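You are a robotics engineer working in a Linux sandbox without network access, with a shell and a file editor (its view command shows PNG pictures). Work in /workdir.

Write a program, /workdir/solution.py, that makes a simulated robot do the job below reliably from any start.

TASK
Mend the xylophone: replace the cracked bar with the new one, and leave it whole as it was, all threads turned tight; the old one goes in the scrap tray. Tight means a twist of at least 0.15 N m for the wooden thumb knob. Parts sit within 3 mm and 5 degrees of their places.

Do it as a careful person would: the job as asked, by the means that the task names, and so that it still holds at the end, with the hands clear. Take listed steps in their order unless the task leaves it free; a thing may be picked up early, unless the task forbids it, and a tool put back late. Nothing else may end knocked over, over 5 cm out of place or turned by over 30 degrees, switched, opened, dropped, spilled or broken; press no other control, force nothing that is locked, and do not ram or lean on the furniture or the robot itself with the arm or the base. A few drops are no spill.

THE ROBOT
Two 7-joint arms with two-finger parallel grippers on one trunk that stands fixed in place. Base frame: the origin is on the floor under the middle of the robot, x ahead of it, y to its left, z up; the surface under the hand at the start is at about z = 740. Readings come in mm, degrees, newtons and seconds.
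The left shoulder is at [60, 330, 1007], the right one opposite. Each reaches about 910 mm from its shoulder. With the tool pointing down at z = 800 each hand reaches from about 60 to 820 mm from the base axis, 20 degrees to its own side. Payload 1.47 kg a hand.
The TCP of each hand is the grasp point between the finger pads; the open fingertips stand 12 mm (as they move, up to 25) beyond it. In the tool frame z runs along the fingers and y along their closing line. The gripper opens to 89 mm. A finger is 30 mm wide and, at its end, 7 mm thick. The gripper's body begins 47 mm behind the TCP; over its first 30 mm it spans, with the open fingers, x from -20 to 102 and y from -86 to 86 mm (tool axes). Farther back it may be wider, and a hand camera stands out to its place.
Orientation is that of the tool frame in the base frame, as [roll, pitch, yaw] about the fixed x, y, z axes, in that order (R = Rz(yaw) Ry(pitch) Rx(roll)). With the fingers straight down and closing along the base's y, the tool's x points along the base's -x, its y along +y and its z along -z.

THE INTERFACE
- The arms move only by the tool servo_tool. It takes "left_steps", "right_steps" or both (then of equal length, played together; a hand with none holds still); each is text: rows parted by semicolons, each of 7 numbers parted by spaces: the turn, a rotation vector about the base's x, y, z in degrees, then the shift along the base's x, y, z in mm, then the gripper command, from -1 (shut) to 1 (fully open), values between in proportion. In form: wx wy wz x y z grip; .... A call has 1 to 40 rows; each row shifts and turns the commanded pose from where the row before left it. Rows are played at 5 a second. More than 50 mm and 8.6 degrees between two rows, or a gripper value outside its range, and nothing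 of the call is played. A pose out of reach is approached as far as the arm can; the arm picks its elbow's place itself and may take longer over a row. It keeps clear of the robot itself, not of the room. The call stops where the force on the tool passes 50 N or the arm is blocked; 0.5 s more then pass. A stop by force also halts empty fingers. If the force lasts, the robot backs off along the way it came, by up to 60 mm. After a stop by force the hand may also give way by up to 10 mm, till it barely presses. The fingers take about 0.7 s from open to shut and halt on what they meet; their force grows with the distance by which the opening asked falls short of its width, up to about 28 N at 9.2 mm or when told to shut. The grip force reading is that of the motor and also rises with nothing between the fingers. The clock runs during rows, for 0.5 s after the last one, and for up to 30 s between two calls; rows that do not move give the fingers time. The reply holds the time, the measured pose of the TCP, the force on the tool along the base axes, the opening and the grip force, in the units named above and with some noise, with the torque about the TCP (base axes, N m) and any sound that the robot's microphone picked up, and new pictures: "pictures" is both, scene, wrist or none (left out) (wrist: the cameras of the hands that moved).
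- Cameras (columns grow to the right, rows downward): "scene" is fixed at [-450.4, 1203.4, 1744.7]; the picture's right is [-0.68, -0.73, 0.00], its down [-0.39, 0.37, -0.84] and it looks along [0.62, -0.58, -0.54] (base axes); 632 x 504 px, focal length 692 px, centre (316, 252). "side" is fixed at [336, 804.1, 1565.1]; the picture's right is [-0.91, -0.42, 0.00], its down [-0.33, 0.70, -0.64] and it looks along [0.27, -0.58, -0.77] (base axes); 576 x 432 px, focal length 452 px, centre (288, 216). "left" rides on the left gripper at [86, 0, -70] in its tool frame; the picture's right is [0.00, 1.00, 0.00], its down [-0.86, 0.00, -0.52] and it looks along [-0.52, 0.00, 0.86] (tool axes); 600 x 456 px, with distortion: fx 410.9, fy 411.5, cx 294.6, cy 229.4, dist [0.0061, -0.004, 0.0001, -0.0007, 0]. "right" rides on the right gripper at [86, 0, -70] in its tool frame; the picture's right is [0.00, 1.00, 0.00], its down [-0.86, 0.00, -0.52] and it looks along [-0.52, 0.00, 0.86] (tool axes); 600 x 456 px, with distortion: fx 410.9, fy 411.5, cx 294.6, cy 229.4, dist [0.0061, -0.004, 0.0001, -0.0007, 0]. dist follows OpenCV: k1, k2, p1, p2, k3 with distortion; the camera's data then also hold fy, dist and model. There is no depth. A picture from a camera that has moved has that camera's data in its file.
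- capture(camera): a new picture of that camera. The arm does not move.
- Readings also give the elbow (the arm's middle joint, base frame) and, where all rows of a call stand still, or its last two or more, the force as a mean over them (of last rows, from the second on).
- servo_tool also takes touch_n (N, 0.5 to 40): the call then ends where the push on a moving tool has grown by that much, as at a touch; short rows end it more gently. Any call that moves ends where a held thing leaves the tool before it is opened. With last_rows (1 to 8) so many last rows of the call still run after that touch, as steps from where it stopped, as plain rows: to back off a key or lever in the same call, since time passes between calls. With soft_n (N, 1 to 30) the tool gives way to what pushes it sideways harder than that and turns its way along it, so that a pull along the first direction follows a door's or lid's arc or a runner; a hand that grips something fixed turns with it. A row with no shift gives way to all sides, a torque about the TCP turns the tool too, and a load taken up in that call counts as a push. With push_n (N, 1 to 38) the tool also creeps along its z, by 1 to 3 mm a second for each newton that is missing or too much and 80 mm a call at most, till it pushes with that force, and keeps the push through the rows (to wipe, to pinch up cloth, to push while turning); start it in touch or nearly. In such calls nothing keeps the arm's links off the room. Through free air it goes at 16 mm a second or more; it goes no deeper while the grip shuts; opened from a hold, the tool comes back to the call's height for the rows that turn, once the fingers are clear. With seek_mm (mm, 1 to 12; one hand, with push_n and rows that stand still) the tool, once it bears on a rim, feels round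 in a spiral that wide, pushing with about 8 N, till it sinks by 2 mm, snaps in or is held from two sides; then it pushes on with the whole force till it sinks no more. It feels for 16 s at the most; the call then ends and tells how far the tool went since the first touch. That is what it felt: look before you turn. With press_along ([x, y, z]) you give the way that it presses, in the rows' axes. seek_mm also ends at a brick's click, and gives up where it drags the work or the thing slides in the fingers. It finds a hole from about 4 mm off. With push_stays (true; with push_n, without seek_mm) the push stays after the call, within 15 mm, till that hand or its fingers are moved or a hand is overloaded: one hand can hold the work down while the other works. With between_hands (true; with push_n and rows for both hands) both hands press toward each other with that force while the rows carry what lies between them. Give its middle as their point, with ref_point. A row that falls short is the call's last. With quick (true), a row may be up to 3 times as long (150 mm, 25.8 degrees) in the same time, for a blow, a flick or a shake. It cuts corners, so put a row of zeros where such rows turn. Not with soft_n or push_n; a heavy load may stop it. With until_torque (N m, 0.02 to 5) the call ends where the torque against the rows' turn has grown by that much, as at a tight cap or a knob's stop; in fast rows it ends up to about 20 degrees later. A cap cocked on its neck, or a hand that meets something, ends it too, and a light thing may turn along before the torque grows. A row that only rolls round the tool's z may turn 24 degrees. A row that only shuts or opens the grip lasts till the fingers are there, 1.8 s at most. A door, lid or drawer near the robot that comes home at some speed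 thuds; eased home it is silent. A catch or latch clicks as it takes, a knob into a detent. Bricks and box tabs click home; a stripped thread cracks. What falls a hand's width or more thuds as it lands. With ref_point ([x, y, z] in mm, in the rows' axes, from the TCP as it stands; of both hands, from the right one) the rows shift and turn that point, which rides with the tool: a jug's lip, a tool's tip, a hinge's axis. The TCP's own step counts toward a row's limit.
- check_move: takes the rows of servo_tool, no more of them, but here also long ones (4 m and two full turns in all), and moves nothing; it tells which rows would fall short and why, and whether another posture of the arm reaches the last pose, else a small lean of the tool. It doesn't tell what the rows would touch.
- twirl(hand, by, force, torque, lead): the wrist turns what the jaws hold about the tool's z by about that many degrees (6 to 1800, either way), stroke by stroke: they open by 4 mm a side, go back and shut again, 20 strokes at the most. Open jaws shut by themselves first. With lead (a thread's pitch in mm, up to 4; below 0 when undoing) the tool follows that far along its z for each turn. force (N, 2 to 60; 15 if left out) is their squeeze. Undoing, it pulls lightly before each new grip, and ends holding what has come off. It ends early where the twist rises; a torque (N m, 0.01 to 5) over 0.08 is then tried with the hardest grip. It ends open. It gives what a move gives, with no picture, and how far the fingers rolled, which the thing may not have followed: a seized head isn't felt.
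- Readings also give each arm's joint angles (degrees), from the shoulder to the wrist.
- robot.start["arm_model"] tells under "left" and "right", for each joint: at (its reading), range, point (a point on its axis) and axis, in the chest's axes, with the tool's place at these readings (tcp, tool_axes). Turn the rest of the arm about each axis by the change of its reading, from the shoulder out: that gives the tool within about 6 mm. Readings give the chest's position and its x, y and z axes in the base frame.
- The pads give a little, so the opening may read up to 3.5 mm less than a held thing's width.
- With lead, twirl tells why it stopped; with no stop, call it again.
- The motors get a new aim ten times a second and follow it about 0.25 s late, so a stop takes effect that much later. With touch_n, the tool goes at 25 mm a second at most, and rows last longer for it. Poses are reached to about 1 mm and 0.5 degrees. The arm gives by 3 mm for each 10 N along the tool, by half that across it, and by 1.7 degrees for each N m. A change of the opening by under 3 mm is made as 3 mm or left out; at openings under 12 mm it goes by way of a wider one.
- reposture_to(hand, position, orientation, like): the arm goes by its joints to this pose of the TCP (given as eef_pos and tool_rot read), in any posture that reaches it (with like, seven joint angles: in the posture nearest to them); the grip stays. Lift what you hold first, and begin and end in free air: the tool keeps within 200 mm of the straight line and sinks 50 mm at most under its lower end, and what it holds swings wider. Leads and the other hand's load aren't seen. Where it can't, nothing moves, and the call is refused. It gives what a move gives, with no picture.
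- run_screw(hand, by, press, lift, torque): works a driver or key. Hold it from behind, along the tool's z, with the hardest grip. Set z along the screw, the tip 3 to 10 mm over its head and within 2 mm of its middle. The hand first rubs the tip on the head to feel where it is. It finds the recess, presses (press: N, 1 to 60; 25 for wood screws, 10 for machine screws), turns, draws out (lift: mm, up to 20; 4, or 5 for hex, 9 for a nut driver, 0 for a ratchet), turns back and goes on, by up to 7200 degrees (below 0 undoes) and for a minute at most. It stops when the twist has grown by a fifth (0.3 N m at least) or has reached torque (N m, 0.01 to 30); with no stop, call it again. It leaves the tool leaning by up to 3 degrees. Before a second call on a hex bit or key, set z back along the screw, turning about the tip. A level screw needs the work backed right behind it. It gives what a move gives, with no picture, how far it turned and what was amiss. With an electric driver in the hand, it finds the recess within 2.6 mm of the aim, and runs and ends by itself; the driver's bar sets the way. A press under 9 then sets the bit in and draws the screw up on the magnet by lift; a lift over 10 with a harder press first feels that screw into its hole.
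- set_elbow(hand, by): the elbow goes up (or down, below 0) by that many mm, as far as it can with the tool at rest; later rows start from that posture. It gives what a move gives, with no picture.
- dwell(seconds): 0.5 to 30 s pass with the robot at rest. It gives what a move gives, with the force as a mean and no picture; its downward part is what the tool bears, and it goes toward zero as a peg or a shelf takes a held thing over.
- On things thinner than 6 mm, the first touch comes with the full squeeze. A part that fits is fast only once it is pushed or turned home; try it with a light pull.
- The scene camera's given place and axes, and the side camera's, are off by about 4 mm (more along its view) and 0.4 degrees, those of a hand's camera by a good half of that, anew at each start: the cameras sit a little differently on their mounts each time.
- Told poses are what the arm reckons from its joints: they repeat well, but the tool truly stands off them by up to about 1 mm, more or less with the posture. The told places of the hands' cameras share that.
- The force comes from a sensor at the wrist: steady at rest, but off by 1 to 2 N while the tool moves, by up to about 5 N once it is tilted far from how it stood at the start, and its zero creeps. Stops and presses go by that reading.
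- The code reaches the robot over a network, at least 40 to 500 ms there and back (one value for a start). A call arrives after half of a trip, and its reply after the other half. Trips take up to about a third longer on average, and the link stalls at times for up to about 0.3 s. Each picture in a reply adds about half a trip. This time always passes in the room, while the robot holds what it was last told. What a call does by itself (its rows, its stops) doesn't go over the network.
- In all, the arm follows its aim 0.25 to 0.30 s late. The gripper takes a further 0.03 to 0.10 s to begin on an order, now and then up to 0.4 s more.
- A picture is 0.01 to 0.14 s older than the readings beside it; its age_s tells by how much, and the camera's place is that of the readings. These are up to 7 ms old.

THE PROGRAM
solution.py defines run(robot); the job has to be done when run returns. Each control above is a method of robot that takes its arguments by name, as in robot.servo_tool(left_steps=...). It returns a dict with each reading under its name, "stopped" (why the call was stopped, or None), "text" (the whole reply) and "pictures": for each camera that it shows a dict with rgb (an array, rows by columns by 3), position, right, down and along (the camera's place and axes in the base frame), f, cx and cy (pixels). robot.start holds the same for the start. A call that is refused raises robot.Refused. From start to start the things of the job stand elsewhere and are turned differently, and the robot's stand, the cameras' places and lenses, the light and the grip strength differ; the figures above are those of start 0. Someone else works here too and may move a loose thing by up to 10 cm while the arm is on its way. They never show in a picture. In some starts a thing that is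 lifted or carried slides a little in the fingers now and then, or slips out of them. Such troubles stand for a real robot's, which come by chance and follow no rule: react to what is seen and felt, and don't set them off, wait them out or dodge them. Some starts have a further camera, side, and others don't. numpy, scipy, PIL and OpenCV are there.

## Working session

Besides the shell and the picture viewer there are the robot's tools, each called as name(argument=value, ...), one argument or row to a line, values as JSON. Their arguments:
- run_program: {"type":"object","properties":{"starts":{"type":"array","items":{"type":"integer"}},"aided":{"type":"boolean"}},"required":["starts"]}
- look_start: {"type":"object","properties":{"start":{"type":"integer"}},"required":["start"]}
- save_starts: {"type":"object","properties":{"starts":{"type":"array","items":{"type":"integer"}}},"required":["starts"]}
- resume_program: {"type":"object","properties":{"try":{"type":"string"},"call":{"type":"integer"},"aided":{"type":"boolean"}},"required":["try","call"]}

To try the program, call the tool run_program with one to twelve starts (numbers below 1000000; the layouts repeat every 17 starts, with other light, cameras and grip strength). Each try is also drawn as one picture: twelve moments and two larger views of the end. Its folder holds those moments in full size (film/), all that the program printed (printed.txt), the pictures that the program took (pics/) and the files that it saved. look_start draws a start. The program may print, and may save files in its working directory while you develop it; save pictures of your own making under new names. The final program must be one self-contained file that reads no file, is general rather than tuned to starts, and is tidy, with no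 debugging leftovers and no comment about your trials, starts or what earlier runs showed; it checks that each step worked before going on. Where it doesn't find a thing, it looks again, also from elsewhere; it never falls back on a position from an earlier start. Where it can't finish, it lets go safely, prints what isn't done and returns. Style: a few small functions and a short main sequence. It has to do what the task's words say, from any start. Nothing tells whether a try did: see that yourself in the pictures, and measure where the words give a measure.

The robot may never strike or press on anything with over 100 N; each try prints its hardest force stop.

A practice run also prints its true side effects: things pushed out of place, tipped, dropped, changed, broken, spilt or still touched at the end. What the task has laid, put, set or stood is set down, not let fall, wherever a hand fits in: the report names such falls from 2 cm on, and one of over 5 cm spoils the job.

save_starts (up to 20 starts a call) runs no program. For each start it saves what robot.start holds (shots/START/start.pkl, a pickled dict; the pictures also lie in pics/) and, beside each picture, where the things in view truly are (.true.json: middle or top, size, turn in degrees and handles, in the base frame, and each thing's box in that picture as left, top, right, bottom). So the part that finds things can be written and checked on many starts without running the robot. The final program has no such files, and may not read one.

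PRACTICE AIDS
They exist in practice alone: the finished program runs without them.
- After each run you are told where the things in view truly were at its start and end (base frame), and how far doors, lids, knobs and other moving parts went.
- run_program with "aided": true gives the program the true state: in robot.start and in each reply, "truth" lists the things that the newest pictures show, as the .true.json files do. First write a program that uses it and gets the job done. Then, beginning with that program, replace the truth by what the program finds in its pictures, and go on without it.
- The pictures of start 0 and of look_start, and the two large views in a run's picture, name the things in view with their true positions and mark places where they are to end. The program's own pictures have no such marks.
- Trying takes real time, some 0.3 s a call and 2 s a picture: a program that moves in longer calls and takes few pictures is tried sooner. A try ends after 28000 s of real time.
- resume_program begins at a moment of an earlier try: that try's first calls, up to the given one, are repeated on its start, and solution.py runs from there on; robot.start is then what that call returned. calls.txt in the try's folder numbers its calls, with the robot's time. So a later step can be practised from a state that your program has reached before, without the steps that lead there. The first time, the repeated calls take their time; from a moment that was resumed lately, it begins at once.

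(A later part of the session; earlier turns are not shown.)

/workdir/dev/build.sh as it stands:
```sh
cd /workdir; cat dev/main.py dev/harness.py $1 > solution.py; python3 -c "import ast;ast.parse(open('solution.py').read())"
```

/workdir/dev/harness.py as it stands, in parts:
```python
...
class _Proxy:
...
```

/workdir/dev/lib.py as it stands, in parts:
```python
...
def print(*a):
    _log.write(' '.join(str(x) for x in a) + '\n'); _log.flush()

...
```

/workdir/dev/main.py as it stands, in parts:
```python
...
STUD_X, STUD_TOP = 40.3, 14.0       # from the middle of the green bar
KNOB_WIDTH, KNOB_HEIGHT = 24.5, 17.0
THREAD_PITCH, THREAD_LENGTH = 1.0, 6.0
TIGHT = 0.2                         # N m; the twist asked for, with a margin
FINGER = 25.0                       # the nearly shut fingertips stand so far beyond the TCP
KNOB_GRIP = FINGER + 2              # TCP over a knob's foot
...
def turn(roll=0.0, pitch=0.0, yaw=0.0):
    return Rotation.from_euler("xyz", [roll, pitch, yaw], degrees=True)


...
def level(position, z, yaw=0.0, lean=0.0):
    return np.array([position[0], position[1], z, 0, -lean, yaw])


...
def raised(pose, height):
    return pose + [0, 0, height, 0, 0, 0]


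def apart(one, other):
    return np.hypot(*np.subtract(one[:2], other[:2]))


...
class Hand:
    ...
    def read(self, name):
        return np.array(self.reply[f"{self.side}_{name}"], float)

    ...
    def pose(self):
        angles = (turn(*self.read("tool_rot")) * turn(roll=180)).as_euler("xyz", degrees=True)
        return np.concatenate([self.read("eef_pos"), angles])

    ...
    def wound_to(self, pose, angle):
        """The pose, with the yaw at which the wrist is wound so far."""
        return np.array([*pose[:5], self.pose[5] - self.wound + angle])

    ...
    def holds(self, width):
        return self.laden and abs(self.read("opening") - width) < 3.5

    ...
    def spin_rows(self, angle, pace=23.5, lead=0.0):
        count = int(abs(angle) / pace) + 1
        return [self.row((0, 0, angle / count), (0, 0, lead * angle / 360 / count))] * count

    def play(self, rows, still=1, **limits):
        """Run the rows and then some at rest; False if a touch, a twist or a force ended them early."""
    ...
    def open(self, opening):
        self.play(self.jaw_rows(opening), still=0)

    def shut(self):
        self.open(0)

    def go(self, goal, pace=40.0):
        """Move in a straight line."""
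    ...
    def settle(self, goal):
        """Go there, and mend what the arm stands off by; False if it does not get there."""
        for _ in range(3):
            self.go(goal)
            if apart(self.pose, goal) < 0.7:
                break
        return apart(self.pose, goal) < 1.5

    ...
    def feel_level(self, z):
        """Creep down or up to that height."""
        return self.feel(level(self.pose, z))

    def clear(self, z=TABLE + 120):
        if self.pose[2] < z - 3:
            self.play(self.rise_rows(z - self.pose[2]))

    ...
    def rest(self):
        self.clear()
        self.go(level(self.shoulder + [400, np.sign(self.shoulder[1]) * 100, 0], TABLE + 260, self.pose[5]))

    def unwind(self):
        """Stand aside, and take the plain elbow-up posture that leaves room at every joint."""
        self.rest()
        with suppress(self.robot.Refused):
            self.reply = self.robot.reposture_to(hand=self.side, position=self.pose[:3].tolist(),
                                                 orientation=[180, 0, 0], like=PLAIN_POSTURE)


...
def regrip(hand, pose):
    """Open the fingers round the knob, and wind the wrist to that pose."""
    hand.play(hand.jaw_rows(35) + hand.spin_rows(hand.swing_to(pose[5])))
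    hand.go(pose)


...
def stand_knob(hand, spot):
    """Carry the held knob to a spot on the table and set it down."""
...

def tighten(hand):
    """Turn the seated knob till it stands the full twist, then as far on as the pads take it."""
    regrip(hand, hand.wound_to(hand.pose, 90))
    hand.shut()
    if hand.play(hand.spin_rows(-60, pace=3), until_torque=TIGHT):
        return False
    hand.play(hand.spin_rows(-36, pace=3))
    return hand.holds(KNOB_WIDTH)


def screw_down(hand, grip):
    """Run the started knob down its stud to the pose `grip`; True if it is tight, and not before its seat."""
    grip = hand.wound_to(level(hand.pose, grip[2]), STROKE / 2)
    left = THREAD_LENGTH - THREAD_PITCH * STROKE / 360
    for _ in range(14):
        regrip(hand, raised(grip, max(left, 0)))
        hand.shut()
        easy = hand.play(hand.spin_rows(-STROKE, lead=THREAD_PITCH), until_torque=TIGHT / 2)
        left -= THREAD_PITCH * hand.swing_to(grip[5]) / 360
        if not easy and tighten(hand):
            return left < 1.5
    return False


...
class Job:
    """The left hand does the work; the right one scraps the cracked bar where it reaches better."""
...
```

```bash
cd /workdir; grep "capture" runs/034_start142/log.txt | tail -18 | cut -c1-220; ls runs/034_start142/pics | tail -5
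```

```text
#45 capture left [('toy xy', [675, 149, 765], -90, 0), ('new ba', [672, 450, 758], -83, 0)]
#47 capture left [('toy xy', [675, 149, 765], -90, 0), ('new ba', [672, 450, 758], -83, 0)]
#49 capture left [('toy xy', [675, 149, 765], -90, 0), ('new ba', [672, 450, 758], -83, 0)]
#50 capture left [('toy xy', [675, 149, 765], -90, 0), ('new ba', [672, 450, 758], -83, 0)]
#58 capture left [('toy xy', [675, 149, 765], -90, 0), ('new ba', [672, 450, 758], -83, 0)]
#63 capture left [('toy xy', [675, 149, 765], -90, 0), ('new ba', [672, 450, 758], -83, 0)]
#65 capture left [('toy xy', [675, 149, 765], -90, 0), ('new ba', [672, 450, 758], -83, 0)]
#67 capture left [('toy xy', [674, 149, 765], -91, 0), ('new ba', [672, 450, 758], -83, 0)]
#69 capture left [('toy xy', [674, 149, 765], -91, 0), ('new ba', [672, 450, 758], -83, 0)]
#70 capture left [('toy xy', [674, 149, 765], -91, 0), ('new ba', [672, 450, 758], -83, 0)]
#71 capture left [('toy xy', [674, 149, 765], -91, 0), ('new ba', [672, 450, 758], -83, 0)]
#80 capture left [('toy xy', [676, 150, 765], -90, 0), ('new ba', [672, 450, 758], -83, 0)]
#82 capture left [('toy xy', [676, 150, 765], -90, 0), ('new ba', [672, 450, 758], -83, 0)]
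#84 capture left [('toy xy', [676, 150, 765], -90, 0), ('new ba', [672, 450, 758], -83, 0)]
#86 capture left [('toy xy', [676, 150, 765], -90, 0), ('new ba', [672, 450, 758], -83, 0)]
#88 capture left [('toy xy', [675, 150, 765], -90, 0), ('new ba', [672, 450, 758], -83, 0)]
#90 capture left [('toy xy', [675, 150, 765], -90, 0), ('new ba', [672, 450, 758], -83, 0)]
#92 capture left [('toy xy', [675, 150, 765], -90, 0), ('new ba', [672, 450, 758], -83, 0)]
105_left.png
107_left.json
107_left.png
110_left.json
110_left.png
```

```bash
cd /workdir; cat > dev/e_q.py <<'E'

def run(robot):
    robot = _Proxy(robot); job = Job(robot); h = job.left; h.jaws = -1
    g = np.array([635, 95])
    def rep(tag):
        T = robot.capture(camera='left')['truth']
        k = min((t for t in T if 'knob' in t['name']), key=lambda t: apart(t['centre'], g))
        print(tag, k['centre'], k['yaw'], k['tilt'], 'T', h.read('torque')[2], 'hand', h.pose[[0, 1, 2, 5]].round(1)); return k
    rep('68'); rep('68')
    k = rep('68')
    regrip(h, h.wound_to(level(k['centre'], 809), -30)); rep('regrip'); h.shut(); rep('shut')
    h.play(h.spin_rows(70)); rep('+70'); h.open(35); rep('open'); h.shut(); rep('shut'); h.play(h.spin_rows(-20, 10)); rep('-20')
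    h.open(35); h.clear()
E
sh dev/build.sh dev/e_q.py; sed -n 66,76p runs/034_start142/calls.txt | tr '\n' ';'
```

```text
66 97.3 s servo_tool;67 97.5 s capture;68 101.0 s servo_tool;69 101.1 s capture;70 101.3 s capture;71 101.5 s capture;72 103.0 s servo_tool;73 104.0 s servo_tool;74 105.1 s servo_tool;75 106.5 s servo_tool;76 107.6 s servo_tool;
```

resume_program(
  try="034_start142",
  call=68,
  aided=true,
)

```text
start 142: the program ran to its end; ended at 114 s after 18 calls; force stops 0; side effects: none; picture: runs/035_start142/film.png
truly, at the start (base frame, mm): toy xylophone middle [676.0, 149.0, 765.0], turned -90.0 degrees; red bar middle [676.0, 257.0, 776.0], turned -90.0 degrees; orange bar middle [676.0, 203.0, 776.0], turned -90.0 degrees; yellow bar middle [676.0, 149.0, 776.0], turned -90.0 degrees; new bar middle [672.0, 450.0, 758.0], turned -83.0 degrees; blue bar middle [676.0, 41.0, 776.0], turned -90.0 degrees; wooden thumb knob middle [626.0, 257.0, 790.0], turned -90.0 degrees; wooden thumb knob middle [726.0, 257.0, 790.0], turned -90.0 degrees; wooden thumb knob middle [629.0, 203.0, 790.0], turned -90.0 degrees; wooden thumb knob middle [723.0, 203.0, 790.0], turned -90.0 degrees; wooden thumb knob middle [632.0, 149.0, 790.0], turned -90.0 degrees; wooden thumb knob middle [719.0, 149.0, 790.0], turned -90.0 degrees; wooden thumb knob middle [636.0, 95.0, 790.0], turned -90.0 degrees; wooden thumb knob middle [716.0, 95.0, 790.0], turned -90.0 degrees; wooden thumb knob middle [639.0, 41.0, 790.0], turned -90.0 degrees; wooden thumb knob middle [713.0, 41.0, 790.0], turned -90.0 degrees
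truly, at the end (base frame, mm): toy xylophone middle [674.0, 149.0, 765.0], turned -91.0 degrees; red bar middle [676.0, 257.0, 776.0], turned -91.0 degrees; orange bar middle [675.0, 203.0, 776.0], turned -91.0 degrees; yellow bar middle [674.0, 149.0, 776.0], turned -91.0 degrees; new bar middle [672.0, 450.0, 758.0], turned -83.0 degrees; blue bar middle [672.0, 41.0, 776.0], turned -91.0 degrees; wooden thumb knob middle [626.0, 258.0, 790.0], turned -91.0 degrees; wooden thumb knob middle [726.0, 256.0, 790.0], turned -91.0 degrees; wooden thumb knob middle [629.0, 204.0, 790.0], turned -91.0 degrees; wooden thumb knob middle [722.0, 202.0, 790.0], turned -91.0 degrees; wooden thumb knob middle [631.0, 150.0, 790.0], turned -91.0 degrees; wooden thumb knob middle [718.0, 148.0, 790.0], turned -91.0 degrees; wooden thumb knob middle [633.0, 96.0, 790.0], turned -84.0 degrees; wooden thumb knob middle [714.0, 94.0, 790.0], turned -91.0 degrees; wooden thumb knob middle [635.0, 42.0, 790.0], turned -91.0 degrees; wooden thumb knob middle [710.0, 40.0, 790.0], turned -91.0 degrees
68 [633.0, 96.0, 790.0] -105.0 0 T 0.19 hand [634.6  94.3 807.4 -47.7]
68 [633.0, 96.0, 790.0] -105.0 0 T 0.19 hand [634.6  94.3 807.4 -47.7]
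68 [633.0, 96.0, 790.0] -105.0 0 T 0.19 hand [634.6  94.3 807.4 -47.7]
regrip [633.0, 96.0, 790.0] -105.0 0 T 0.0 hand [633.   95.1 809.4 -60.6]
shut [633.0, 96.0, 790.0] -105.0 0 T 0.01 hand [633.2  95.3 809.4 -60.6]
+70 [633.0, 96.0, 791.0] -68.0 0 T 0.02 hand [633.3  95.6 809.1   9.4]
open [633.0, 96.0, 791.0] -68.0 0 T 0.0 hand [633.3  95.6 809.1   9.4]
shut [633.0, 96.0, 791.0] -68.0 0 T 0.02 hand [633.3  95.6 809.1   9.3]
-20 [633.0, 96.0, 790.0] -84.0 0 T 0.04 hand [633.2  95.5 809.1 -10.5]
```

```bash
cd /workdir; cat > dev/e_q.py <<'E'

def run(robot):
    robot = _Proxy(robot); job = Job(robot); h = job.left; h.jaws = -1
    g = np.array([635, 95])
    def rep(tag):
        T = robot.capture(camera='left')['truth']
        k = min((t for t in T if 'knob' in t['name']), key=lambda t: apart(t['centre'], g))
        print(tag, k['centre'], k['yaw'], k['tilt'], 'T', h.read('torque')[2], 'hand', h.pose[[0, 1, 2, 5]].round(1)); return k
    h.play(h.spin_rows(70)); rep('+70'); h.open(35); rep('open'); h.shut(); rep('shut'); h.play(h.spin_rows(-20, 10)); rep('-20')
    for i in range(3):
        h.play(h.spin_rows(45, 5)); rep('+45')
    h.open(35); h.clear()
E
sh dev/build.sh dev/e_q.py
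```

```text
(no output)
```

resume_program(
  try="034_start142",
  call=74,
  aided=true,
)

```text
start 142: the program ran to its end; ended at 123 s after 16 calls; force stops 0; side effects: none; picture: runs/036_start142/film.png
truly, at the start (base frame, mm): toy xylophone middle [676.0, 149.0, 765.0], turned -90.0 degrees; red bar middle [676.0, 257.0, 776.0], turned -90.0 degrees; orange bar middle [676.0, 203.0, 776.0], turned -90.0 degrees; yellow bar middle [676.0, 149.0, 776.0], turned -90.0 degrees; new bar middle [672.0, 450.0, 758.0], turned -83.0 degrees; blue bar middle [676.0, 41.0, 776.0], turned -90.0 degrees; wooden thumb knob middle [626.0, 257.0, 790.0], turned -90.0 degrees; wooden thumb knob middle [726.0, 257.0, 790.0], turned -90.0 degrees; wooden thumb knob middle [629.0, 203.0, 790.0], turned -90.0 degrees; wooden thumb knob middle [723.0, 203.0, 790.0], turned -90.0 degrees; wooden thumb knob middle [632.0, 149.0, 790.0], turned -90.0 degrees; wooden thumb knob middle [719.0, 149.0, 790.0], turned -90.0 degrees; wooden thumb knob middle [636.0, 95.0, 790.0], turned -90.0 degrees; wooden thumb knob middle [716.0, 95.0, 790.0], turned -90.0 degrees; wooden thumb knob middle [639.0, 41.0, 790.0], turned -90.0 degrees; wooden thumb knob middle [713.0, 41.0, 790.0], turned -90.0 degrees
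truly, at the end (base frame, mm): toy xylophone middle [674.0, 151.0, 765.0], turned -90.0 degrees; red bar middle [674.0, 259.0, 776.0], turned -90.0 degrees; orange bar middle [674.0, 205.0, 776.0], turned -90.0 degrees; yellow bar middle [674.0, 151.0, 776.0], turned -90.0 degrees; new bar middle [672.0, 450.0, 758.0], turned -83.0 degrees; blue bar middle [674.0, 43.0, 776.0], turned -90.0 degrees; wooden thumb knob middle [624.0, 259.0, 790.0], turned -90.0 degrees; wooden thumb knob middle [724.0, 259.0, 790.0], turned -90.0 degrees; wooden thumb knob middle [627.0, 205.0, 790.0], turned -90.0 degrees; wooden thumb knob middle [721.0, 205.0, 790.0], turned -90.0 degrees; wooden thumb knob middle [630.0, 151.0, 790.0], turned -90.0 degrees; wooden thumb knob middle [717.0, 151.0, 790.0], turned -90.0 degrees; wooden thumb knob middle [633.0, 97.0, 790.0], turned -165.0 degrees; wooden thumb knob middle [714.0, 97.0, 790.0], turned -90.0 degrees; wooden thumb knob middle [636.0, 43.0, 790.0], turned -90.0 degrees; wooden thumb knob middle [711.0, 43.0, 790.0], turned -90.0 degrees
+70 [636.0, 95.0, 790.0] -165.0 0 T -0.18 hand [632.4  94.4 810.4   9.4]
open [636.0, 95.0, 790.0] -165.0 0 T 0.0 hand [633.2  95.8 809.4   9.4]
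shut [635.0, 95.0, 790.0] -165.0 0 T -0.09 hand [633.2  94.8 809.3   9.3]
-20 [635.0, 96.0, 790.0] -165.0 0 T 0.23 hand [633.4  96.  809.5 -10.2]
+45 [635.0, 96.0, 790.0] -165.0 0 T -0.18 hand [633.3  94.  809.5  34.2]
+45 [634.0, 97.0, 790.0] -165.0 0 T -0.06 hand [633.8  95.9 809.6  79.5]
+45 [633.0, 97.0, 790.0] -165.0 0 T -0.1 hand [633.3  96.7 809.7 124.1]
```

```bash
cd /workdir; cat > dev/e_q.py <<'E'

def run(robot):
    robot = _Proxy(robot); job = Job(robot); h = job.left; h.jaws = -1
    g = np.array([635, 95])
    def rep(tag):
        T = robot.capture(camera='left')['truth']
        k = min((t for t in T if 'knob' in t['name']), key=lambda t: apart(t['centre'], g))
        print(tag, k['centre'], k['yaw'], k['tilt'], 'T', h.read('torque'), 'hand', h.pose[[0, 1, 2, 5]].round(1), h.read('opening')); return k
    rep('74')
    for i in range(4):
        h.play(h.spin_rows(23.3), still=0); rep('+23')
    h.open(35); h.clear()
E
sh dev/build.sh dev/e_q.py
```

```text
(no output)
```

resume_program(
  try="034_start142",
  call=74,
  aided=true,
)

```text
start 142: the program ran to its end; ended at 112 s after 11 calls; force stops 0; side effects: none; picture: runs/037_start142/film.png
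truly, at the start (base frame, mm): toy xylophone middle [676.0, 149.0, 765.0], turned -90.0 degrees; red bar middle [676.0, 257.0, 776.0], turned -90.0 degrees; orange bar middle [676.0, 203.0, 776.0], turned -90.0 degrees; yellow bar middle [676.0, 149.0, 776.0], turned -90.0 degrees; new bar middle [672.0, 450.0, 758.0], turned -83.0 degrees; blue bar middle [676.0, 41.0, 776.0], turned -90.0 degrees; wooden thumb knob middle [626.0, 257.0, 790.0], turned -90.0 degrees; wooden thumb knob middle [726.0, 257.0, 790.0], turned -90.0 degrees; wooden thumb knob middle [629.0, 203.0, 790.0], turned -90.0 degrees; wooden thumb knob middle [723.0, 203.0, 790.0], turned -90.0 degrees; wooden thumb knob middle [632.0, 149.0, 790.0], turned -90.0 degrees; wooden thumb knob middle [719.0, 149.0, 790.0], turned -90.0 degrees; wooden thumb knob middle [636.0, 95.0, 790.0], turned -90.0 degrees; wooden thumb knob middle [716.0, 95.0, 790.0], turned -90.0 degrees; wooden thumb knob middle [639.0, 41.0, 790.0], turned -90.0 degrees; wooden thumb knob middle [713.0, 41.0, 790.0], turned -90.0 degrees
truly, at the end (base frame, mm): toy xylophone middle [674.0, 149.0, 765.0], turned -91.0 degrees; red bar middle [676.0, 257.0, 776.0], turned -91.0 degrees; orange bar middle [675.0, 203.0, 776.0], turned -91.0 degrees; yellow bar middle [674.0, 149.0, 776.0], turned -91.0 degrees; new bar middle [672.0, 450.0, 758.0], turned -83.0 degrees; blue bar middle [673.0, 41.0, 776.0], turned -91.0 degrees; wooden thumb knob middle [626.0, 258.0, 790.0], turned -91.0 degrees; wooden thumb knob middle [726.0, 256.0, 790.0], turned -91.0 degrees; wooden thumb knob middle [629.0, 204.0, 790.0], turned -91.0 degrees; wooden thumb knob middle [722.0, 202.0, 790.0], turned -91.0 degrees; wooden thumb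 knob middle [631.0, 150.0, 790.0], turned -91.0 degrees; wooden thumb knob middle [718.0, 148.0, 790.0], turned -91.0 degrees; wooden thumb knob middle [633.0, 96.0, 791.0], turned -43.0 degrees; wooden thumb knob middle [714.0, 94.0, 790.0], turned -91.0 degrees; wooden thumb knob middle [635.0, 42.0, 790.0], turned -91.0 degrees; wooden thumb knob middle [710.0, 40.0, 790.0], turned -91.0 degrees
74 [633.0, 96.0, 790.0] -105.0 0 T [-0.  -0.   0.1] hand [633.   96.1 809.9 -60.7] 24.8
+23 [633.0, 96.0, 790.0] -105.0 0 T [-0.1  0.1 -0.1] hand [632.4  96.3 809.3 -37.3] 24.5
+23 [633.0, 96.0, 790.0] -90.0 0 T [ 0.1  0.1 -0.1] hand [632.4  95.8 809.3 -14.1] 24.0
+23 [633.0, 96.0, 791.0] -66.0 0 T [-0.1  0.1  0. ] hand [632.4  95.4 809.3   9.4] 24.0
+23 [633.0, 96.0, 791.0] -43.0 0 T [-0.  0. -0.] hand [632.6  95.1 809.4  32.6] 24.0
```

```bash
cd /workdir; cat > dev/rot.py <<'E'
# rotation of the hand from thread start to seat, and parked knob yaws
import sys,re,glob
for run in sorted(sum((glob.glob('runs/'+a) for a in sys.argv[1:]),[])):
    T=open(run+'/log.txt').read(); out=[]
    for m in re.finditer(r'> screw_down(.*?)< screw_down  = (\w+)',T,re.S):
        tot=288; prev=None; parts=[]
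        for l in m[1].split('\n'):
            q=re.search(r'servo l (\d+) d \S+ \S+ \S+ (\S+) \| p .* r \S+ \S+ (\S+) J .* op (\S+) (STOP)?',l)
            if not q: continue
            yaw=float(q[3])
            if float(q[4])<28 and float(q[2])<-30:
                d=(prev-yaw+10)%360-10
                if d>280 and not parts: tot+=d
                else: parts.append(int(d))
            prev=yaw
        out.append(f'{int(tot+parts[0])}+{parts[1:]}')
    park=[]
    for m in re.finditer(r'< stand_knob.*?capture left (\[.*?\])\n',T,re.S):
        park.append([k[2] for k in eval(m[1]) if k[0]=='wooden'])
    print(run[5:],*out,'parked',park[-1] if park else '')
E
python3 dev/rot.py '031_*' '028_*' '029_start1'
```

```text
028_start1 2164+[15, 35] 2170+[23, 35] parked [35, 45]
028_start111 2165+[44, 35] 2164+[18, 35] parked [44, 48]
028_start130 2161+[18, 35] 2184+[15, 35] parked [51, 39]
028_start131 2165+[12, 35] 2158+[10, 35] parked [44, 50]
028_start132 2171+[37, 35] 2165+[17, 35] parked [51, 54]
028_start133 2168+[0, 35] 2183+[17, 35] parked [53, 38]
028_start134 2157+[22, 35] 2165+[42, 35] parked [49, 40]
028_start135 2161+[13, 35] 2161+[15, 35] parked [42, 48]
029_start1 2157+[11, 35] 2156+[13, 35] parked [40, 46]
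031_start136 2167+[8, 35] 2169+[17, 35] parked [54, 45]
031_start137 2165+[33, 35] 2169+[22, 35] parked [41, -64]
031_start138 2170+[4, 35] 2167+[4, 35] parked [50, 51]
031_start139 2167+[8, 35] 2166+[18, 35] parked [43, 48]
031_start140 2160+[15, 35] 2168+[19, 35] parked [38, 45]
031_start141 2161+[24, 35] 2254+[2, 35] parked [42, 172]
031_start142 2165+[8, 35] 2163+[9, 35] parked [47, 51]
031_start143 2166+[19, 35] 2164+[18, 35] parked [53, 41]
031_start144 2168+[13, 35] 2167+[5, 35] parked [55, 45]
031_start145 2160+[31, 35] 2171+[8, 35] parked [43, 47]
031_start146 2166+[5, 35] 2163+[15, 35] parked [41, 45]
031_start147 2204+[30, 35] 2163+[13, 35] parked [51, 39]
```

```bash
cd /workdir; python3 - <<'E'
p='dev/main.py'; s=open(p).read()
a=s.index('def tighten(hand):'); b=s.index('def screw_down')
s=s[:a]+'''def tighten(hand):
    """Turn the seated knob on as far as the pads take it; True if it then stands the full twist."""
    regrip(hand, hand.wound_to(hand.pose, 90))
    hand.shut()
    hand.play(hand.spin_rows(-90, pace=3))
    hand.open(35)
    hand.shut()
    return not hand.play(hand.spin_rows(-60, pace=3), until_torque=TIGHT) and hand.holds(KNOB_WIDTH)


'''+s[b:]
open(p,'w').write(s)
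E
cat > dev/e_curve2.py <<'E'

def run(robot):
    robot = _Proxy(robot); job = Job(robot); h = job.left
    job.right.rest(); h.unwind()
    T = robot.capture(camera='scene')['truth']
    xy = [t for t in T if 'xylo' in t['name']][0]
    g = np.array(xy['centre'], float) + turn(yaw=xy['yaw'] + 90).apply([-STUD_X, -54, 0])
    def truth():
        T = robot.capture(camera='left')['truth']
        xy = [t for t in T if 'xylo' in t['name'] or 'yellow' in t['name']][0]
        k = min((t for t in T if 'knob' in t['name']), key=lambda t: apart(t['centre'], g))
        return k, int((k['yaw'] - xy['yaw'] + 180) % 360 - 180), int(xy['yaw'])
    grip = h.wound_to(level(g, 809), 0)
    h.open(35); h.go(raised(grip, 100)); h.settle(raised(grip, 28)); h.feel_level(809)
    def loosen(by):
        k = truth()[0]
        regrip(h, h.wound_to(level(k['centre'], 809), -30)); h.shut(); h.play(h.spin_rows(by, 10))
    out = []
    for by in (130, 150, 165, 120, 140, 157, 135, 145):
        loosen(by); h.open(35); h.shut()
        h.play(h.spin_rows(-250), until_torque=TIGHT / 2); r = [truth()[1]]
        regrip(h, h.wound_to(h.pose, 90)); h.shut()
        h.play(h.spin_rows(-90, pace=3)); r.append(truth()[1])
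        h.open(35); h.shut(); y = h.pose[5]
        ok = not h.play(h.spin_rows(-60, pace=3), until_torque=TIGHT); t = float(h.read('torque')[2]); d = int(y - h.pose[5])
        h.open(35); out.append((*r, truth()[1], 'ok' if ok else 'NO', d, t))
    print('xy', xy['yaw'], truth()[2], *out)
    h.open(35); h.clear()
E
sh dev/build.sh dev/e_curve2.py
```

```text
(no output)
```

run_program(
  starts=[136,140,141,142,145],
  aided=true,
)

```text
start 136: the program ran to its end; ended at 281 s after 165 calls; force stops 0; side effects: none; picture: runs/038_start136/film.png
truly, at the start (base frame, mm): toy xylophone middle [641.0, 255.0, 765.0], turned -90.0 degrees; red bar middle [641.0, 363.0, 776.0], turned -90.0 degrees; orange bar middle [641.0, 309.0, 776.0], turned -90.0 degrees; yellow bar middle [641.0, 255.0, 776.0], turned -90.0 degrees; new bar middle [647.0, 557.0, 758.0], turned -98.0 degrees; blue bar middle [641.0, 147.0, 776.0], turned -90.0 degrees; wooden thumb knob middle [591.0, 363.0, 790.0], turned -90.0 degrees; wooden thumb knob middle [690.0, 363.0, 790.0], turned -90.0 degrees; wooden thumb knob middle [594.0, 309.0, 790.0], turned -90.0 degrees; wooden thumb knob middle [687.0, 309.0, 790.0], turned -90.0 degrees; wooden thumb knob middle [597.0, 255.0, 790.0], turned -90.0 degrees; wooden thumb knob middle [684.0, 255.0, 790.0], turned -90.0 degrees; wooden thumb knob middle [600.0, 201.0, 790.0], turned -90.0 degrees; wooden thumb knob middle [681.0, 201.0, 790.0], turned -90.0 degrees; wooden thumb knob middle [603.0, 147.0, 790.0], turned -90.0 degrees; wooden thumb knob middle [678.0, 147.0, 790.0], turned -90.0 degrees
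truly, at the end (base frame, mm): toy xylophone middle [640.0, 254.0, 765.0], turned -91.0 degrees; red bar middle [641.0, 362.0, 776.0], turned -91.0 degrees; orange bar middle [640.0, 308.0, 776.0], turned -91.0 degrees; yellow bar middle [640.0, 254.0, 776.0], turned -91.0 degrees; new bar middle [647.0, 557.0, 758.0], turned -98.0 degrees; blue bar middle [639.0, 146.0, 776.0], turned -91.0 degrees; wooden thumb knob middle [591.0, 363.0, 790.0], turned -90.0 degrees; wooden thumb knob middle [690.0, 362.0, 790.0], turned -90.0 degrees; wooden thumb knob middle [593.0, 309.0, 790.0], turned -90.0 degrees; wooden thumb knob middle [687.0, 308.0, 790.0], turned -90.0 degrees; wooden thumb knob middle [596.0, 255.0, 790.0], turned -90.0 degrees; wooden thumb knob middle [683.0, 254.0, 790.0], turned -90.0 degrees; wooden thumb knob middle [599.0, 201.0, 790.0], turned -99.0 degrees; wooden thumb knob middle [679.0, 200.0, 790.0], turned -90.0 degrees; wooden thumb knob middle [601.0, 147.0, 790.0], turned -90.0 degrees; wooden thumb knob middle [676.0, 146.0, 790.0], turned -90.0 degrees
xy -90.0 -91 (13, -9, -8, 'ok', 6, -0.1) (-3, -9, -9, 'ok', 11, -0.13) (-5, -9, -9, 'ok', 11, -0.16) (-1, -9, -9, 'ok', 11, -0.07) (-2, -8, -8, 'ok', 12, -0.13) (-5, -9, -9, 'ok', 12, -0.14) (-3, -8, -8, 'ok', 11, -0.11) (1, -8, -8, 'ok', 13, -0.17)

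start 140: the program ran to its end; ended at 297 s after 163 calls; force stops 0; side effects: none; picture: runs/038_start140/film.png
truly, at the start (base frame, mm): toy xylophone middle [570.0, 113.0, 765.0], turned -90.0 degrees; red bar middle [570.0, 221.0, 776.0], turned -90.0 degrees; orange bar middle [570.0, 167.0, 776.0], turned -90.0 degrees; yellow bar middle [570.0, 113.0, 776.0], turned -90.0 degrees; new bar middle [576.0, 411.0, 758.0], turned -98.0 degrees; blue bar middle [570.0, 5.0, 776.0], turned -90.0 degrees; wooden thumb knob middle [520.0, 221.0, 790.0], turned -90.0 degrees; wooden thumb knob middle [620.0, 221.0, 790.0], turned -90.0 degrees; wooden thumb knob middle [523.0, 167.0, 790.0], turned -90.0 degrees; wooden thumb knob middle [617.0, 167.0, 790.0], turned -90.0 degrees; wooden thumb knob middle [526.0, 113.0, 790.0], turned -90.0 degrees; wooden thumb knob middle [613.0, 113.0, 790.0], turned -90.0 degrees; wooden thumb knob middle [530.0, 59.0, 790.0], turned -90.0 degrees; wooden thumb knob middle [610.0, 59.0, 790.0], turned -90.0 degrees; wooden thumb knob middle [533.0, 5.0, 790.0], turned -90.0 degrees; wooden thumb knob middle [607.0, 5.0, 790.0], turned -90.0 degrees
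truly, at the end (base frame, mm): toy xylophone middle [567.0, 112.0, 765.0], turned -91.0 degrees; red bar middle [569.0, 220.0, 776.0], turned -91.0 degrees; orange bar middle [568.0, 166.0, 776.0], turned -91.0 degrees; yellow bar middle [567.0, 112.0, 776.0], turned -91.0 degrees; new bar middle [576.0, 411.0, 758.0], turned -98.0 degrees; blue bar middle [565.0, 4.0, 776.0], turned -91.0 degrees; wooden thumb knob middle [519.0, 221.0, 790.0], turned -91.0 degrees; wooden thumb knob middle [619.0, 219.0, 790.0], turned -91.0 degrees; wooden thumb knob middle [521.0, 167.0, 790.0], turned -91.0 degrees; wooden thumb knob middle [615.0, 165.0, 790.0], turned -91.0 degrees; wooden thumb knob middle [523.0, 113.0, 790.0], turned -91.0 degrees; wooden thumb knob middle [610.0, 111.0, 790.0], turned -91.0 degrees; wooden thumb knob middle [526.0, 59.0, 790.0], turned -99.0 degrees; wooden thumb knob middle [606.0, 57.0, 790.0], turned -91.0 degrees; wooden thumb knob middle [528.0, 4.0, 790.0], turned -91.0 degrees; wooden thumb knob middle [602.0, 3.0, 790.0], turned -91.0 degrees
xy -90.0 -91 (5, -8, -9, 'ok', 39, -0.02) (6, -8, -8, 'ok', 41, -0.03) (-4, -9, -9, 'ok', 1, -0.12) (2, -9, -9, 'ok', 0, -0.07) (-3, -8, -8, 'ok', 0, -0.11) (0, -8, -8, 'ok', 0, -0.1) (-1, -8, -8, 'ok', 0, -0.1) (-3, -8, -8, 'ok', 1, -0.11)

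start 141: the program ran to its end; ended at 258 s after 163 calls; force stops 0; side effects: none; picture: runs/038_start141/film.png
truly, at the start (base frame, mm): toy xylophone middle [641.0, 113.0, 765.0], turned -90.0 degrees; red bar middle [641.0, 221.0, 776.0], turned -90.0 degrees; orange bar middle [641.0, 167.0, 776.0], turned -90.0 degrees; yellow bar middle [641.0, 113.0, 776.0], turned -90.0 degrees; new bar middle [630.0, 398.0, 758.0], turned -92.0 degrees; blue bar middle [641.0, 5.0, 776.0], turned -90.0 degrees; wooden thumb knob middle [591.0, 221.0, 790.0], turned -90.0 degrees; wooden thumb knob middle [690.0, 221.0, 790.0], turned -90.0 degrees; wooden thumb knob middle [594.0, 167.0, 790.0], turned -90.0 degrees; wooden thumb knob middle [687.0, 167.0, 790.0], turned -90.0 degrees; wooden thumb knob middle [597.0, 113.0, 790.0], turned -90.0 degrees; wooden thumb knob middle [684.0, 113.0, 790.0], turned -90.0 degrees; wooden thumb knob middle [600.0, 59.0, 790.0], turned -90.0 degrees; wooden thumb knob middle [681.0, 59.0, 790.0], turned -90.0 degrees; wooden thumb knob middle [603.0, 5.0, 790.0], turned -90.0 degrees; wooden thumb knob middle [678.0, 5.0, 790.0], turned -90.0 degrees
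truly, at the end (base frame, mm): toy xylophone middle [639.0, 114.0, 765.0], turned -91.0 degrees; red bar middle [641.0, 222.0, 776.0], turned -91.0 degrees; orange bar middle [640.0, 168.0, 776.0], turned -91.0 degrees; yellow bar middle [639.0, 114.0, 776.0], turned -91.0 degrees; new bar middle [630.0, 398.0, 758.0], turned -92.0 degrees; blue bar middle [637.0, 6.0, 776.0], turned -91.0 degrees; wooden thumb knob middle [591.0, 223.0, 790.0], turned -91.0 degrees; wooden thumb knob middle [691.0, 221.0, 790.0], turned -91.0 degrees; wooden thumb knob middle [593.0, 168.0, 790.0], turned -91.0 degrees; wooden thumb knob middle [686.0, 167.0, 790.0], turned -91.0 degrees; wooden thumb knob middle [595.0, 114.0, 790.0], turned -91.0 degrees; wooden thumb knob middle [682.0, 113.0, 790.0], turned -91.0 degrees; wooden thumb knob middle [597.0, 60.0, 790.0], turned -104.0 degrees; wooden thumb knob middle [678.0, 59.0, 790.0], turned -91.0 degrees; wooden thumb knob middle [600.0, 6.0, 790.0], turned -91.0 degrees; wooden thumb knob middle [674.0, 5.0, 790.0], turned -91.0 degrees
xy -90.0 -91 (3, -9, -9, 'ok', 1, -0.12) (0, -9, -9, 'ok', 0, -0.09) (-3, -8, -9, 'ok', 0, -0.1) (3, -9, -9, 'ok', 3, -0.1) (-4, -8, -8, 'ok', 0, -0.11) (-3, -8, -9, 'NO', 59, 0.24) (-3, -8, -8, 'ok', 0, -0.13) (-4, -13, -13, 'ok', 3, -0.14)

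start 142: the program ran to its end; ended at 247 s after 163 calls; force stops 0; side effects: none; picture: runs/038_start142/film.png
truly, at the start (base frame, mm): toy xylophone middle [676.0, 149.0, 765.0], turned -90.0 degrees; red bar middle [676.0, 257.0, 776.0], turned -90.0 degrees; orange bar middle [676.0, 203.0, 776.0], turned -90.0 degrees; yellow bar middle [676.0, 149.0, 776.0], turned -90.0 degrees; new bar middle [672.0, 450.0, 758.0], turned -83.0 degrees; blue bar middle [676.0, 41.0, 776.0], turned -90.0 degrees; wooden thumb knob middle [626.0, 257.0, 790.0], turned -90.0 degrees; wooden thumb knob middle [726.0, 257.0, 790.0], turned -90.0 degrees; wooden thumb knob middle [629.0, 203.0, 790.0], turned -90.0 degrees; wooden thumb knob middle [723.0, 203.0, 790.0], turned -90.0 degrees; wooden thumb knob middle [632.0, 149.0, 790.0], turned -90.0 degrees; wooden thumb knob middle [719.0, 149.0, 790.0], turned -90.0 degrees; wooden thumb knob middle [636.0, 95.0, 790.0], turned -90.0 degrees; wooden thumb knob middle [716.0, 95.0, 790.0], turned -90.0 degrees; wooden thumb knob middle [639.0, 41.0, 790.0], turned -90.0 degrees; wooden thumb knob middle [713.0, 41.0, 790.0], turned -90.0 degrees
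truly, at the end (base frame, mm): toy xylophone middle [675.0, 149.0, 765.0], turned -91.0 degrees; red bar middle [676.0, 257.0, 776.0], turned -91.0 degrees; orange bar middle [676.0, 203.0, 776.0], turned -91.0 degrees; yellow bar middle [675.0, 149.0, 776.0], turned -91.0 degrees; new bar middle [672.0, 450.0, 758.0], turned -83.0 degrees; blue bar middle [674.0, 41.0, 776.0], turned -91.0 degrees; wooden thumb knob middle [626.0, 257.0, 790.0], turned -91.0 degrees; wooden thumb knob middle [726.0, 256.0, 790.0], turned -91.0 degrees; wooden thumb knob middle [629.0, 203.0, 790.0], turned -91.0 degrees; wooden thumb knob middle [722.0, 202.0, 790.0], turned -91.0 degrees; wooden thumb knob middle [632.0, 149.0, 790.0], turned -91.0 degrees; wooden thumb knob middle [719.0, 148.0, 790.0], turned -91.0 degrees; wooden thumb knob middle [634.0, 95.0, 790.0], turned -99.0 degrees; wooden thumb knob middle [715.0, 94.0, 790.0], turned -91.0 degrees; wooden thumb knob middle [637.0, 41.0, 790.0], turned -91.0 degrees; wooden thumb knob middle [711.0, 40.0, 790.0], turned -91.0 degrees
xy -90.0 -91 (8, -9, -9, 'ok', 0, -0.1) (-6, -9, -9, 'ok', 0, -0.13) (-3, -8, -8, 'ok', 2, -0.04) (-6, -8, -8, 'ok', 2, -0.11) (4, -8, -8, 'ok', 4, 0.01) (-2, -8, -8, 'ok', 2, -0.13) (-1, -8, -8, 'ok', 3, -0.14) (4, -8, -8, 'ok', 5, -0.09)

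start 145: the program ran to its end; ended at 312 s after 163 calls; force stops 0; side effects: none; picture: runs/038_start145/film.png
truly, at the start (base frame, mm): toy xylophone middle [641.0, 113.0, 765.0], turned -90.0 degrees; red bar middle [641.0, 221.0, 776.0], turned -90.0 degrees; orange bar middle [641.0, 167.0, 776.0], turned -90.0 degrees; yellow bar middle [641.0, 113.0, 776.0], turned -90.0 degrees; new bar middle [636.0, 413.0, 758.0], turned -62.0 degrees; blue bar middle [641.0, 5.0, 776.0], turned -90.0 degrees; wooden thumb knob middle [591.0, 221.0, 790.0], turned -90.0 degrees; wooden thumb knob middle [690.0, 221.0, 790.0], turned -90.0 degrees; wooden thumb knob middle [594.0, 167.0, 790.0], turned -90.0 degrees; wooden thumb knob middle [687.0, 167.0, 790.0], turned -90.0 degrees; wooden thumb knob middle [597.0, 113.0, 790.0], turned -90.0 degrees; wooden thumb knob middle [684.0, 113.0, 790.0], turned -90.0 degrees; wooden thumb knob middle [600.0, 59.0, 790.0], turned -90.0 degrees; wooden thumb knob middle [681.0, 59.0, 790.0], turned -90.0 degrees; wooden thumb knob middle [603.0, 5.0, 790.0], turned -90.0 degrees; wooden thumb knob middle [678.0, 5.0, 790.0], turned -90.0 degrees
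truly, at the end (base frame, mm): toy xylophone middle [639.0, 113.0, 765.0], turned -91.0 degrees; red bar middle [641.0, 221.0, 776.0], turned -91.0 degrees; orange bar middle [640.0, 167.0, 776.0], turned -91.0 degrees; yellow bar middle [639.0, 113.0, 776.0], turned -91.0 degrees; new bar middle [636.0, 413.0, 758.0], turned -62.0 degrees; blue bar middle [638.0, 5.0, 776.0], turned -91.0 degrees; wooden thumb knob middle [591.0, 222.0, 790.0], turned -91.0 degrees; wooden thumb knob middle [691.0, 221.0, 790.0], turned -91.0 degrees; wooden thumb knob middle [593.0, 168.0, 790.0], turned -91.0 degrees; wooden thumb knob middle [687.0, 167.0, 790.0], turned -91.0 degrees; wooden thumb knob middle [596.0, 114.0, 790.0], turned -91.0 degrees; wooden thumb knob middle [683.0, 113.0, 790.0], turned -91.0 degrees; wooden thumb knob middle [598.0, 60.0, 790.0], turned -99.0 degrees; wooden thumb knob middle [679.0, 59.0, 790.0], turned -91.0 degrees; wooden thumb knob middle [601.0, 6.0, 790.0], turned -91.0 degrees; wooden thumb knob middle [675.0, 5.0, 790.0], turned -91.0 degrees
xy -90.0 -91 (5, -9, -9, 'ok', 0, -0.1) (2, -9, -9, 'ok', 0, -0.05) (-3, -8, -8, 'ok', 0, -0.07) (1, -8, -9, 'NO', 59, 0.18) (3, -8, -8, 'ok', 0, -0.15) (5, -9, -9, 'ok', 0, -0.1) (5, -8, -8, 'ok', 0, -0.12) (2, -8, -8, 'ok', 0, -0.16)
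```

```bash
cd /workdir; python3 - <<'E'
import re,glob
for f in sorted(glob.glob('runs/038_*/log.txt')):
    L=[l for l in open(f) if 'servo' in l]; o=[]
    for a,b in zip(L,L[1:]):
        if ' -60.0 |' in b and ' l 22 ' in b: o.append(re.search(r' T (\S+)',a)[1]+('' if 'STOP' in b else '!'))
    print(f[5:17],*o)
E
python3 - <<'E'
p='/workdir/dev/main.py'; s=open(p).read()
old='''    hand.open(35)
    hand.shut()
    return not hand.play(hand.spin_rows(-60, pace=3), until_torque=TIGHT) and hand.holds(KNOB_WIDTH)
'''
new='''    hand.open(35)
    idle = hand.read("torque")[2]
    hand.shut()
    missing = max(TIGHT - (hand.read("torque")[2] - idle), 0.02)
    return not hand.play(hand.spin_rows(-60, pace=3), until_torque=missing) and hand.holds(KNOB_WIDTH)
'''
assert old in s; open(p,'w').write(s.replace(old,new))
E
```

```text
038_start136 -0.07 -0.01 -0.03 -0.14 0.07 -0.12 -0.11 0.02
038_start140 0.04 0.0 0.05 -0.01 0.05 0.06 -0.01 0.06
038_start141 -0.04 0.07 -0.03 0.07 0.0 0.08! -0.06 -0.01
038_start142 0.08 -0.01 -0.01 -0.03 0.03 -0.15 -0.03 0.0
038_start145 -0.07 0.03 0.06 0.01! -0.01 -0.08 0.01 0.05
```

```bash
cd /workdir; python3 - <<'E'
p='/workdir/dev/main.py'; s=open(p).read()
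old='''TIGHT = 0.2                         # N m; the twist asked for, with a margin
'''
new='''SEATED, TIGHT = 0.1, 0.18           # N m; the twist of a knob on its seat, and the one asked for with a margin
'''
assert old in s; s=s.replace(old,new)
assert 'until_torque=TIGHT / 2' in s; s=s.replace('until_torque=TIGHT / 2','until_torque=SEATED')
open(p,'w').write(s)
p='/workdir/dev/e_curve2.py'; s=open(p).read()
a=s.index("    for by in"); b=s.index("    print('xy'")
s=s[:a]+'''    for by in (130, 150, 165, 120, 140, 157, 135, 145, 125, 160, 128, 152, 133, 148):
        loosen(by); h.open(35); h.shut()
        h.play(h.spin_rows(-250), until_torque=SEATED)
        ok = tighten(h); h.open(35); out.append(f"{truth()[1]}{'' if ok else 'NO'}")
'''+s[b:]
open(p,'w').write(s)
E
sh dev/build.sh dev/e_curve2.py
```

```text
(no output)
```

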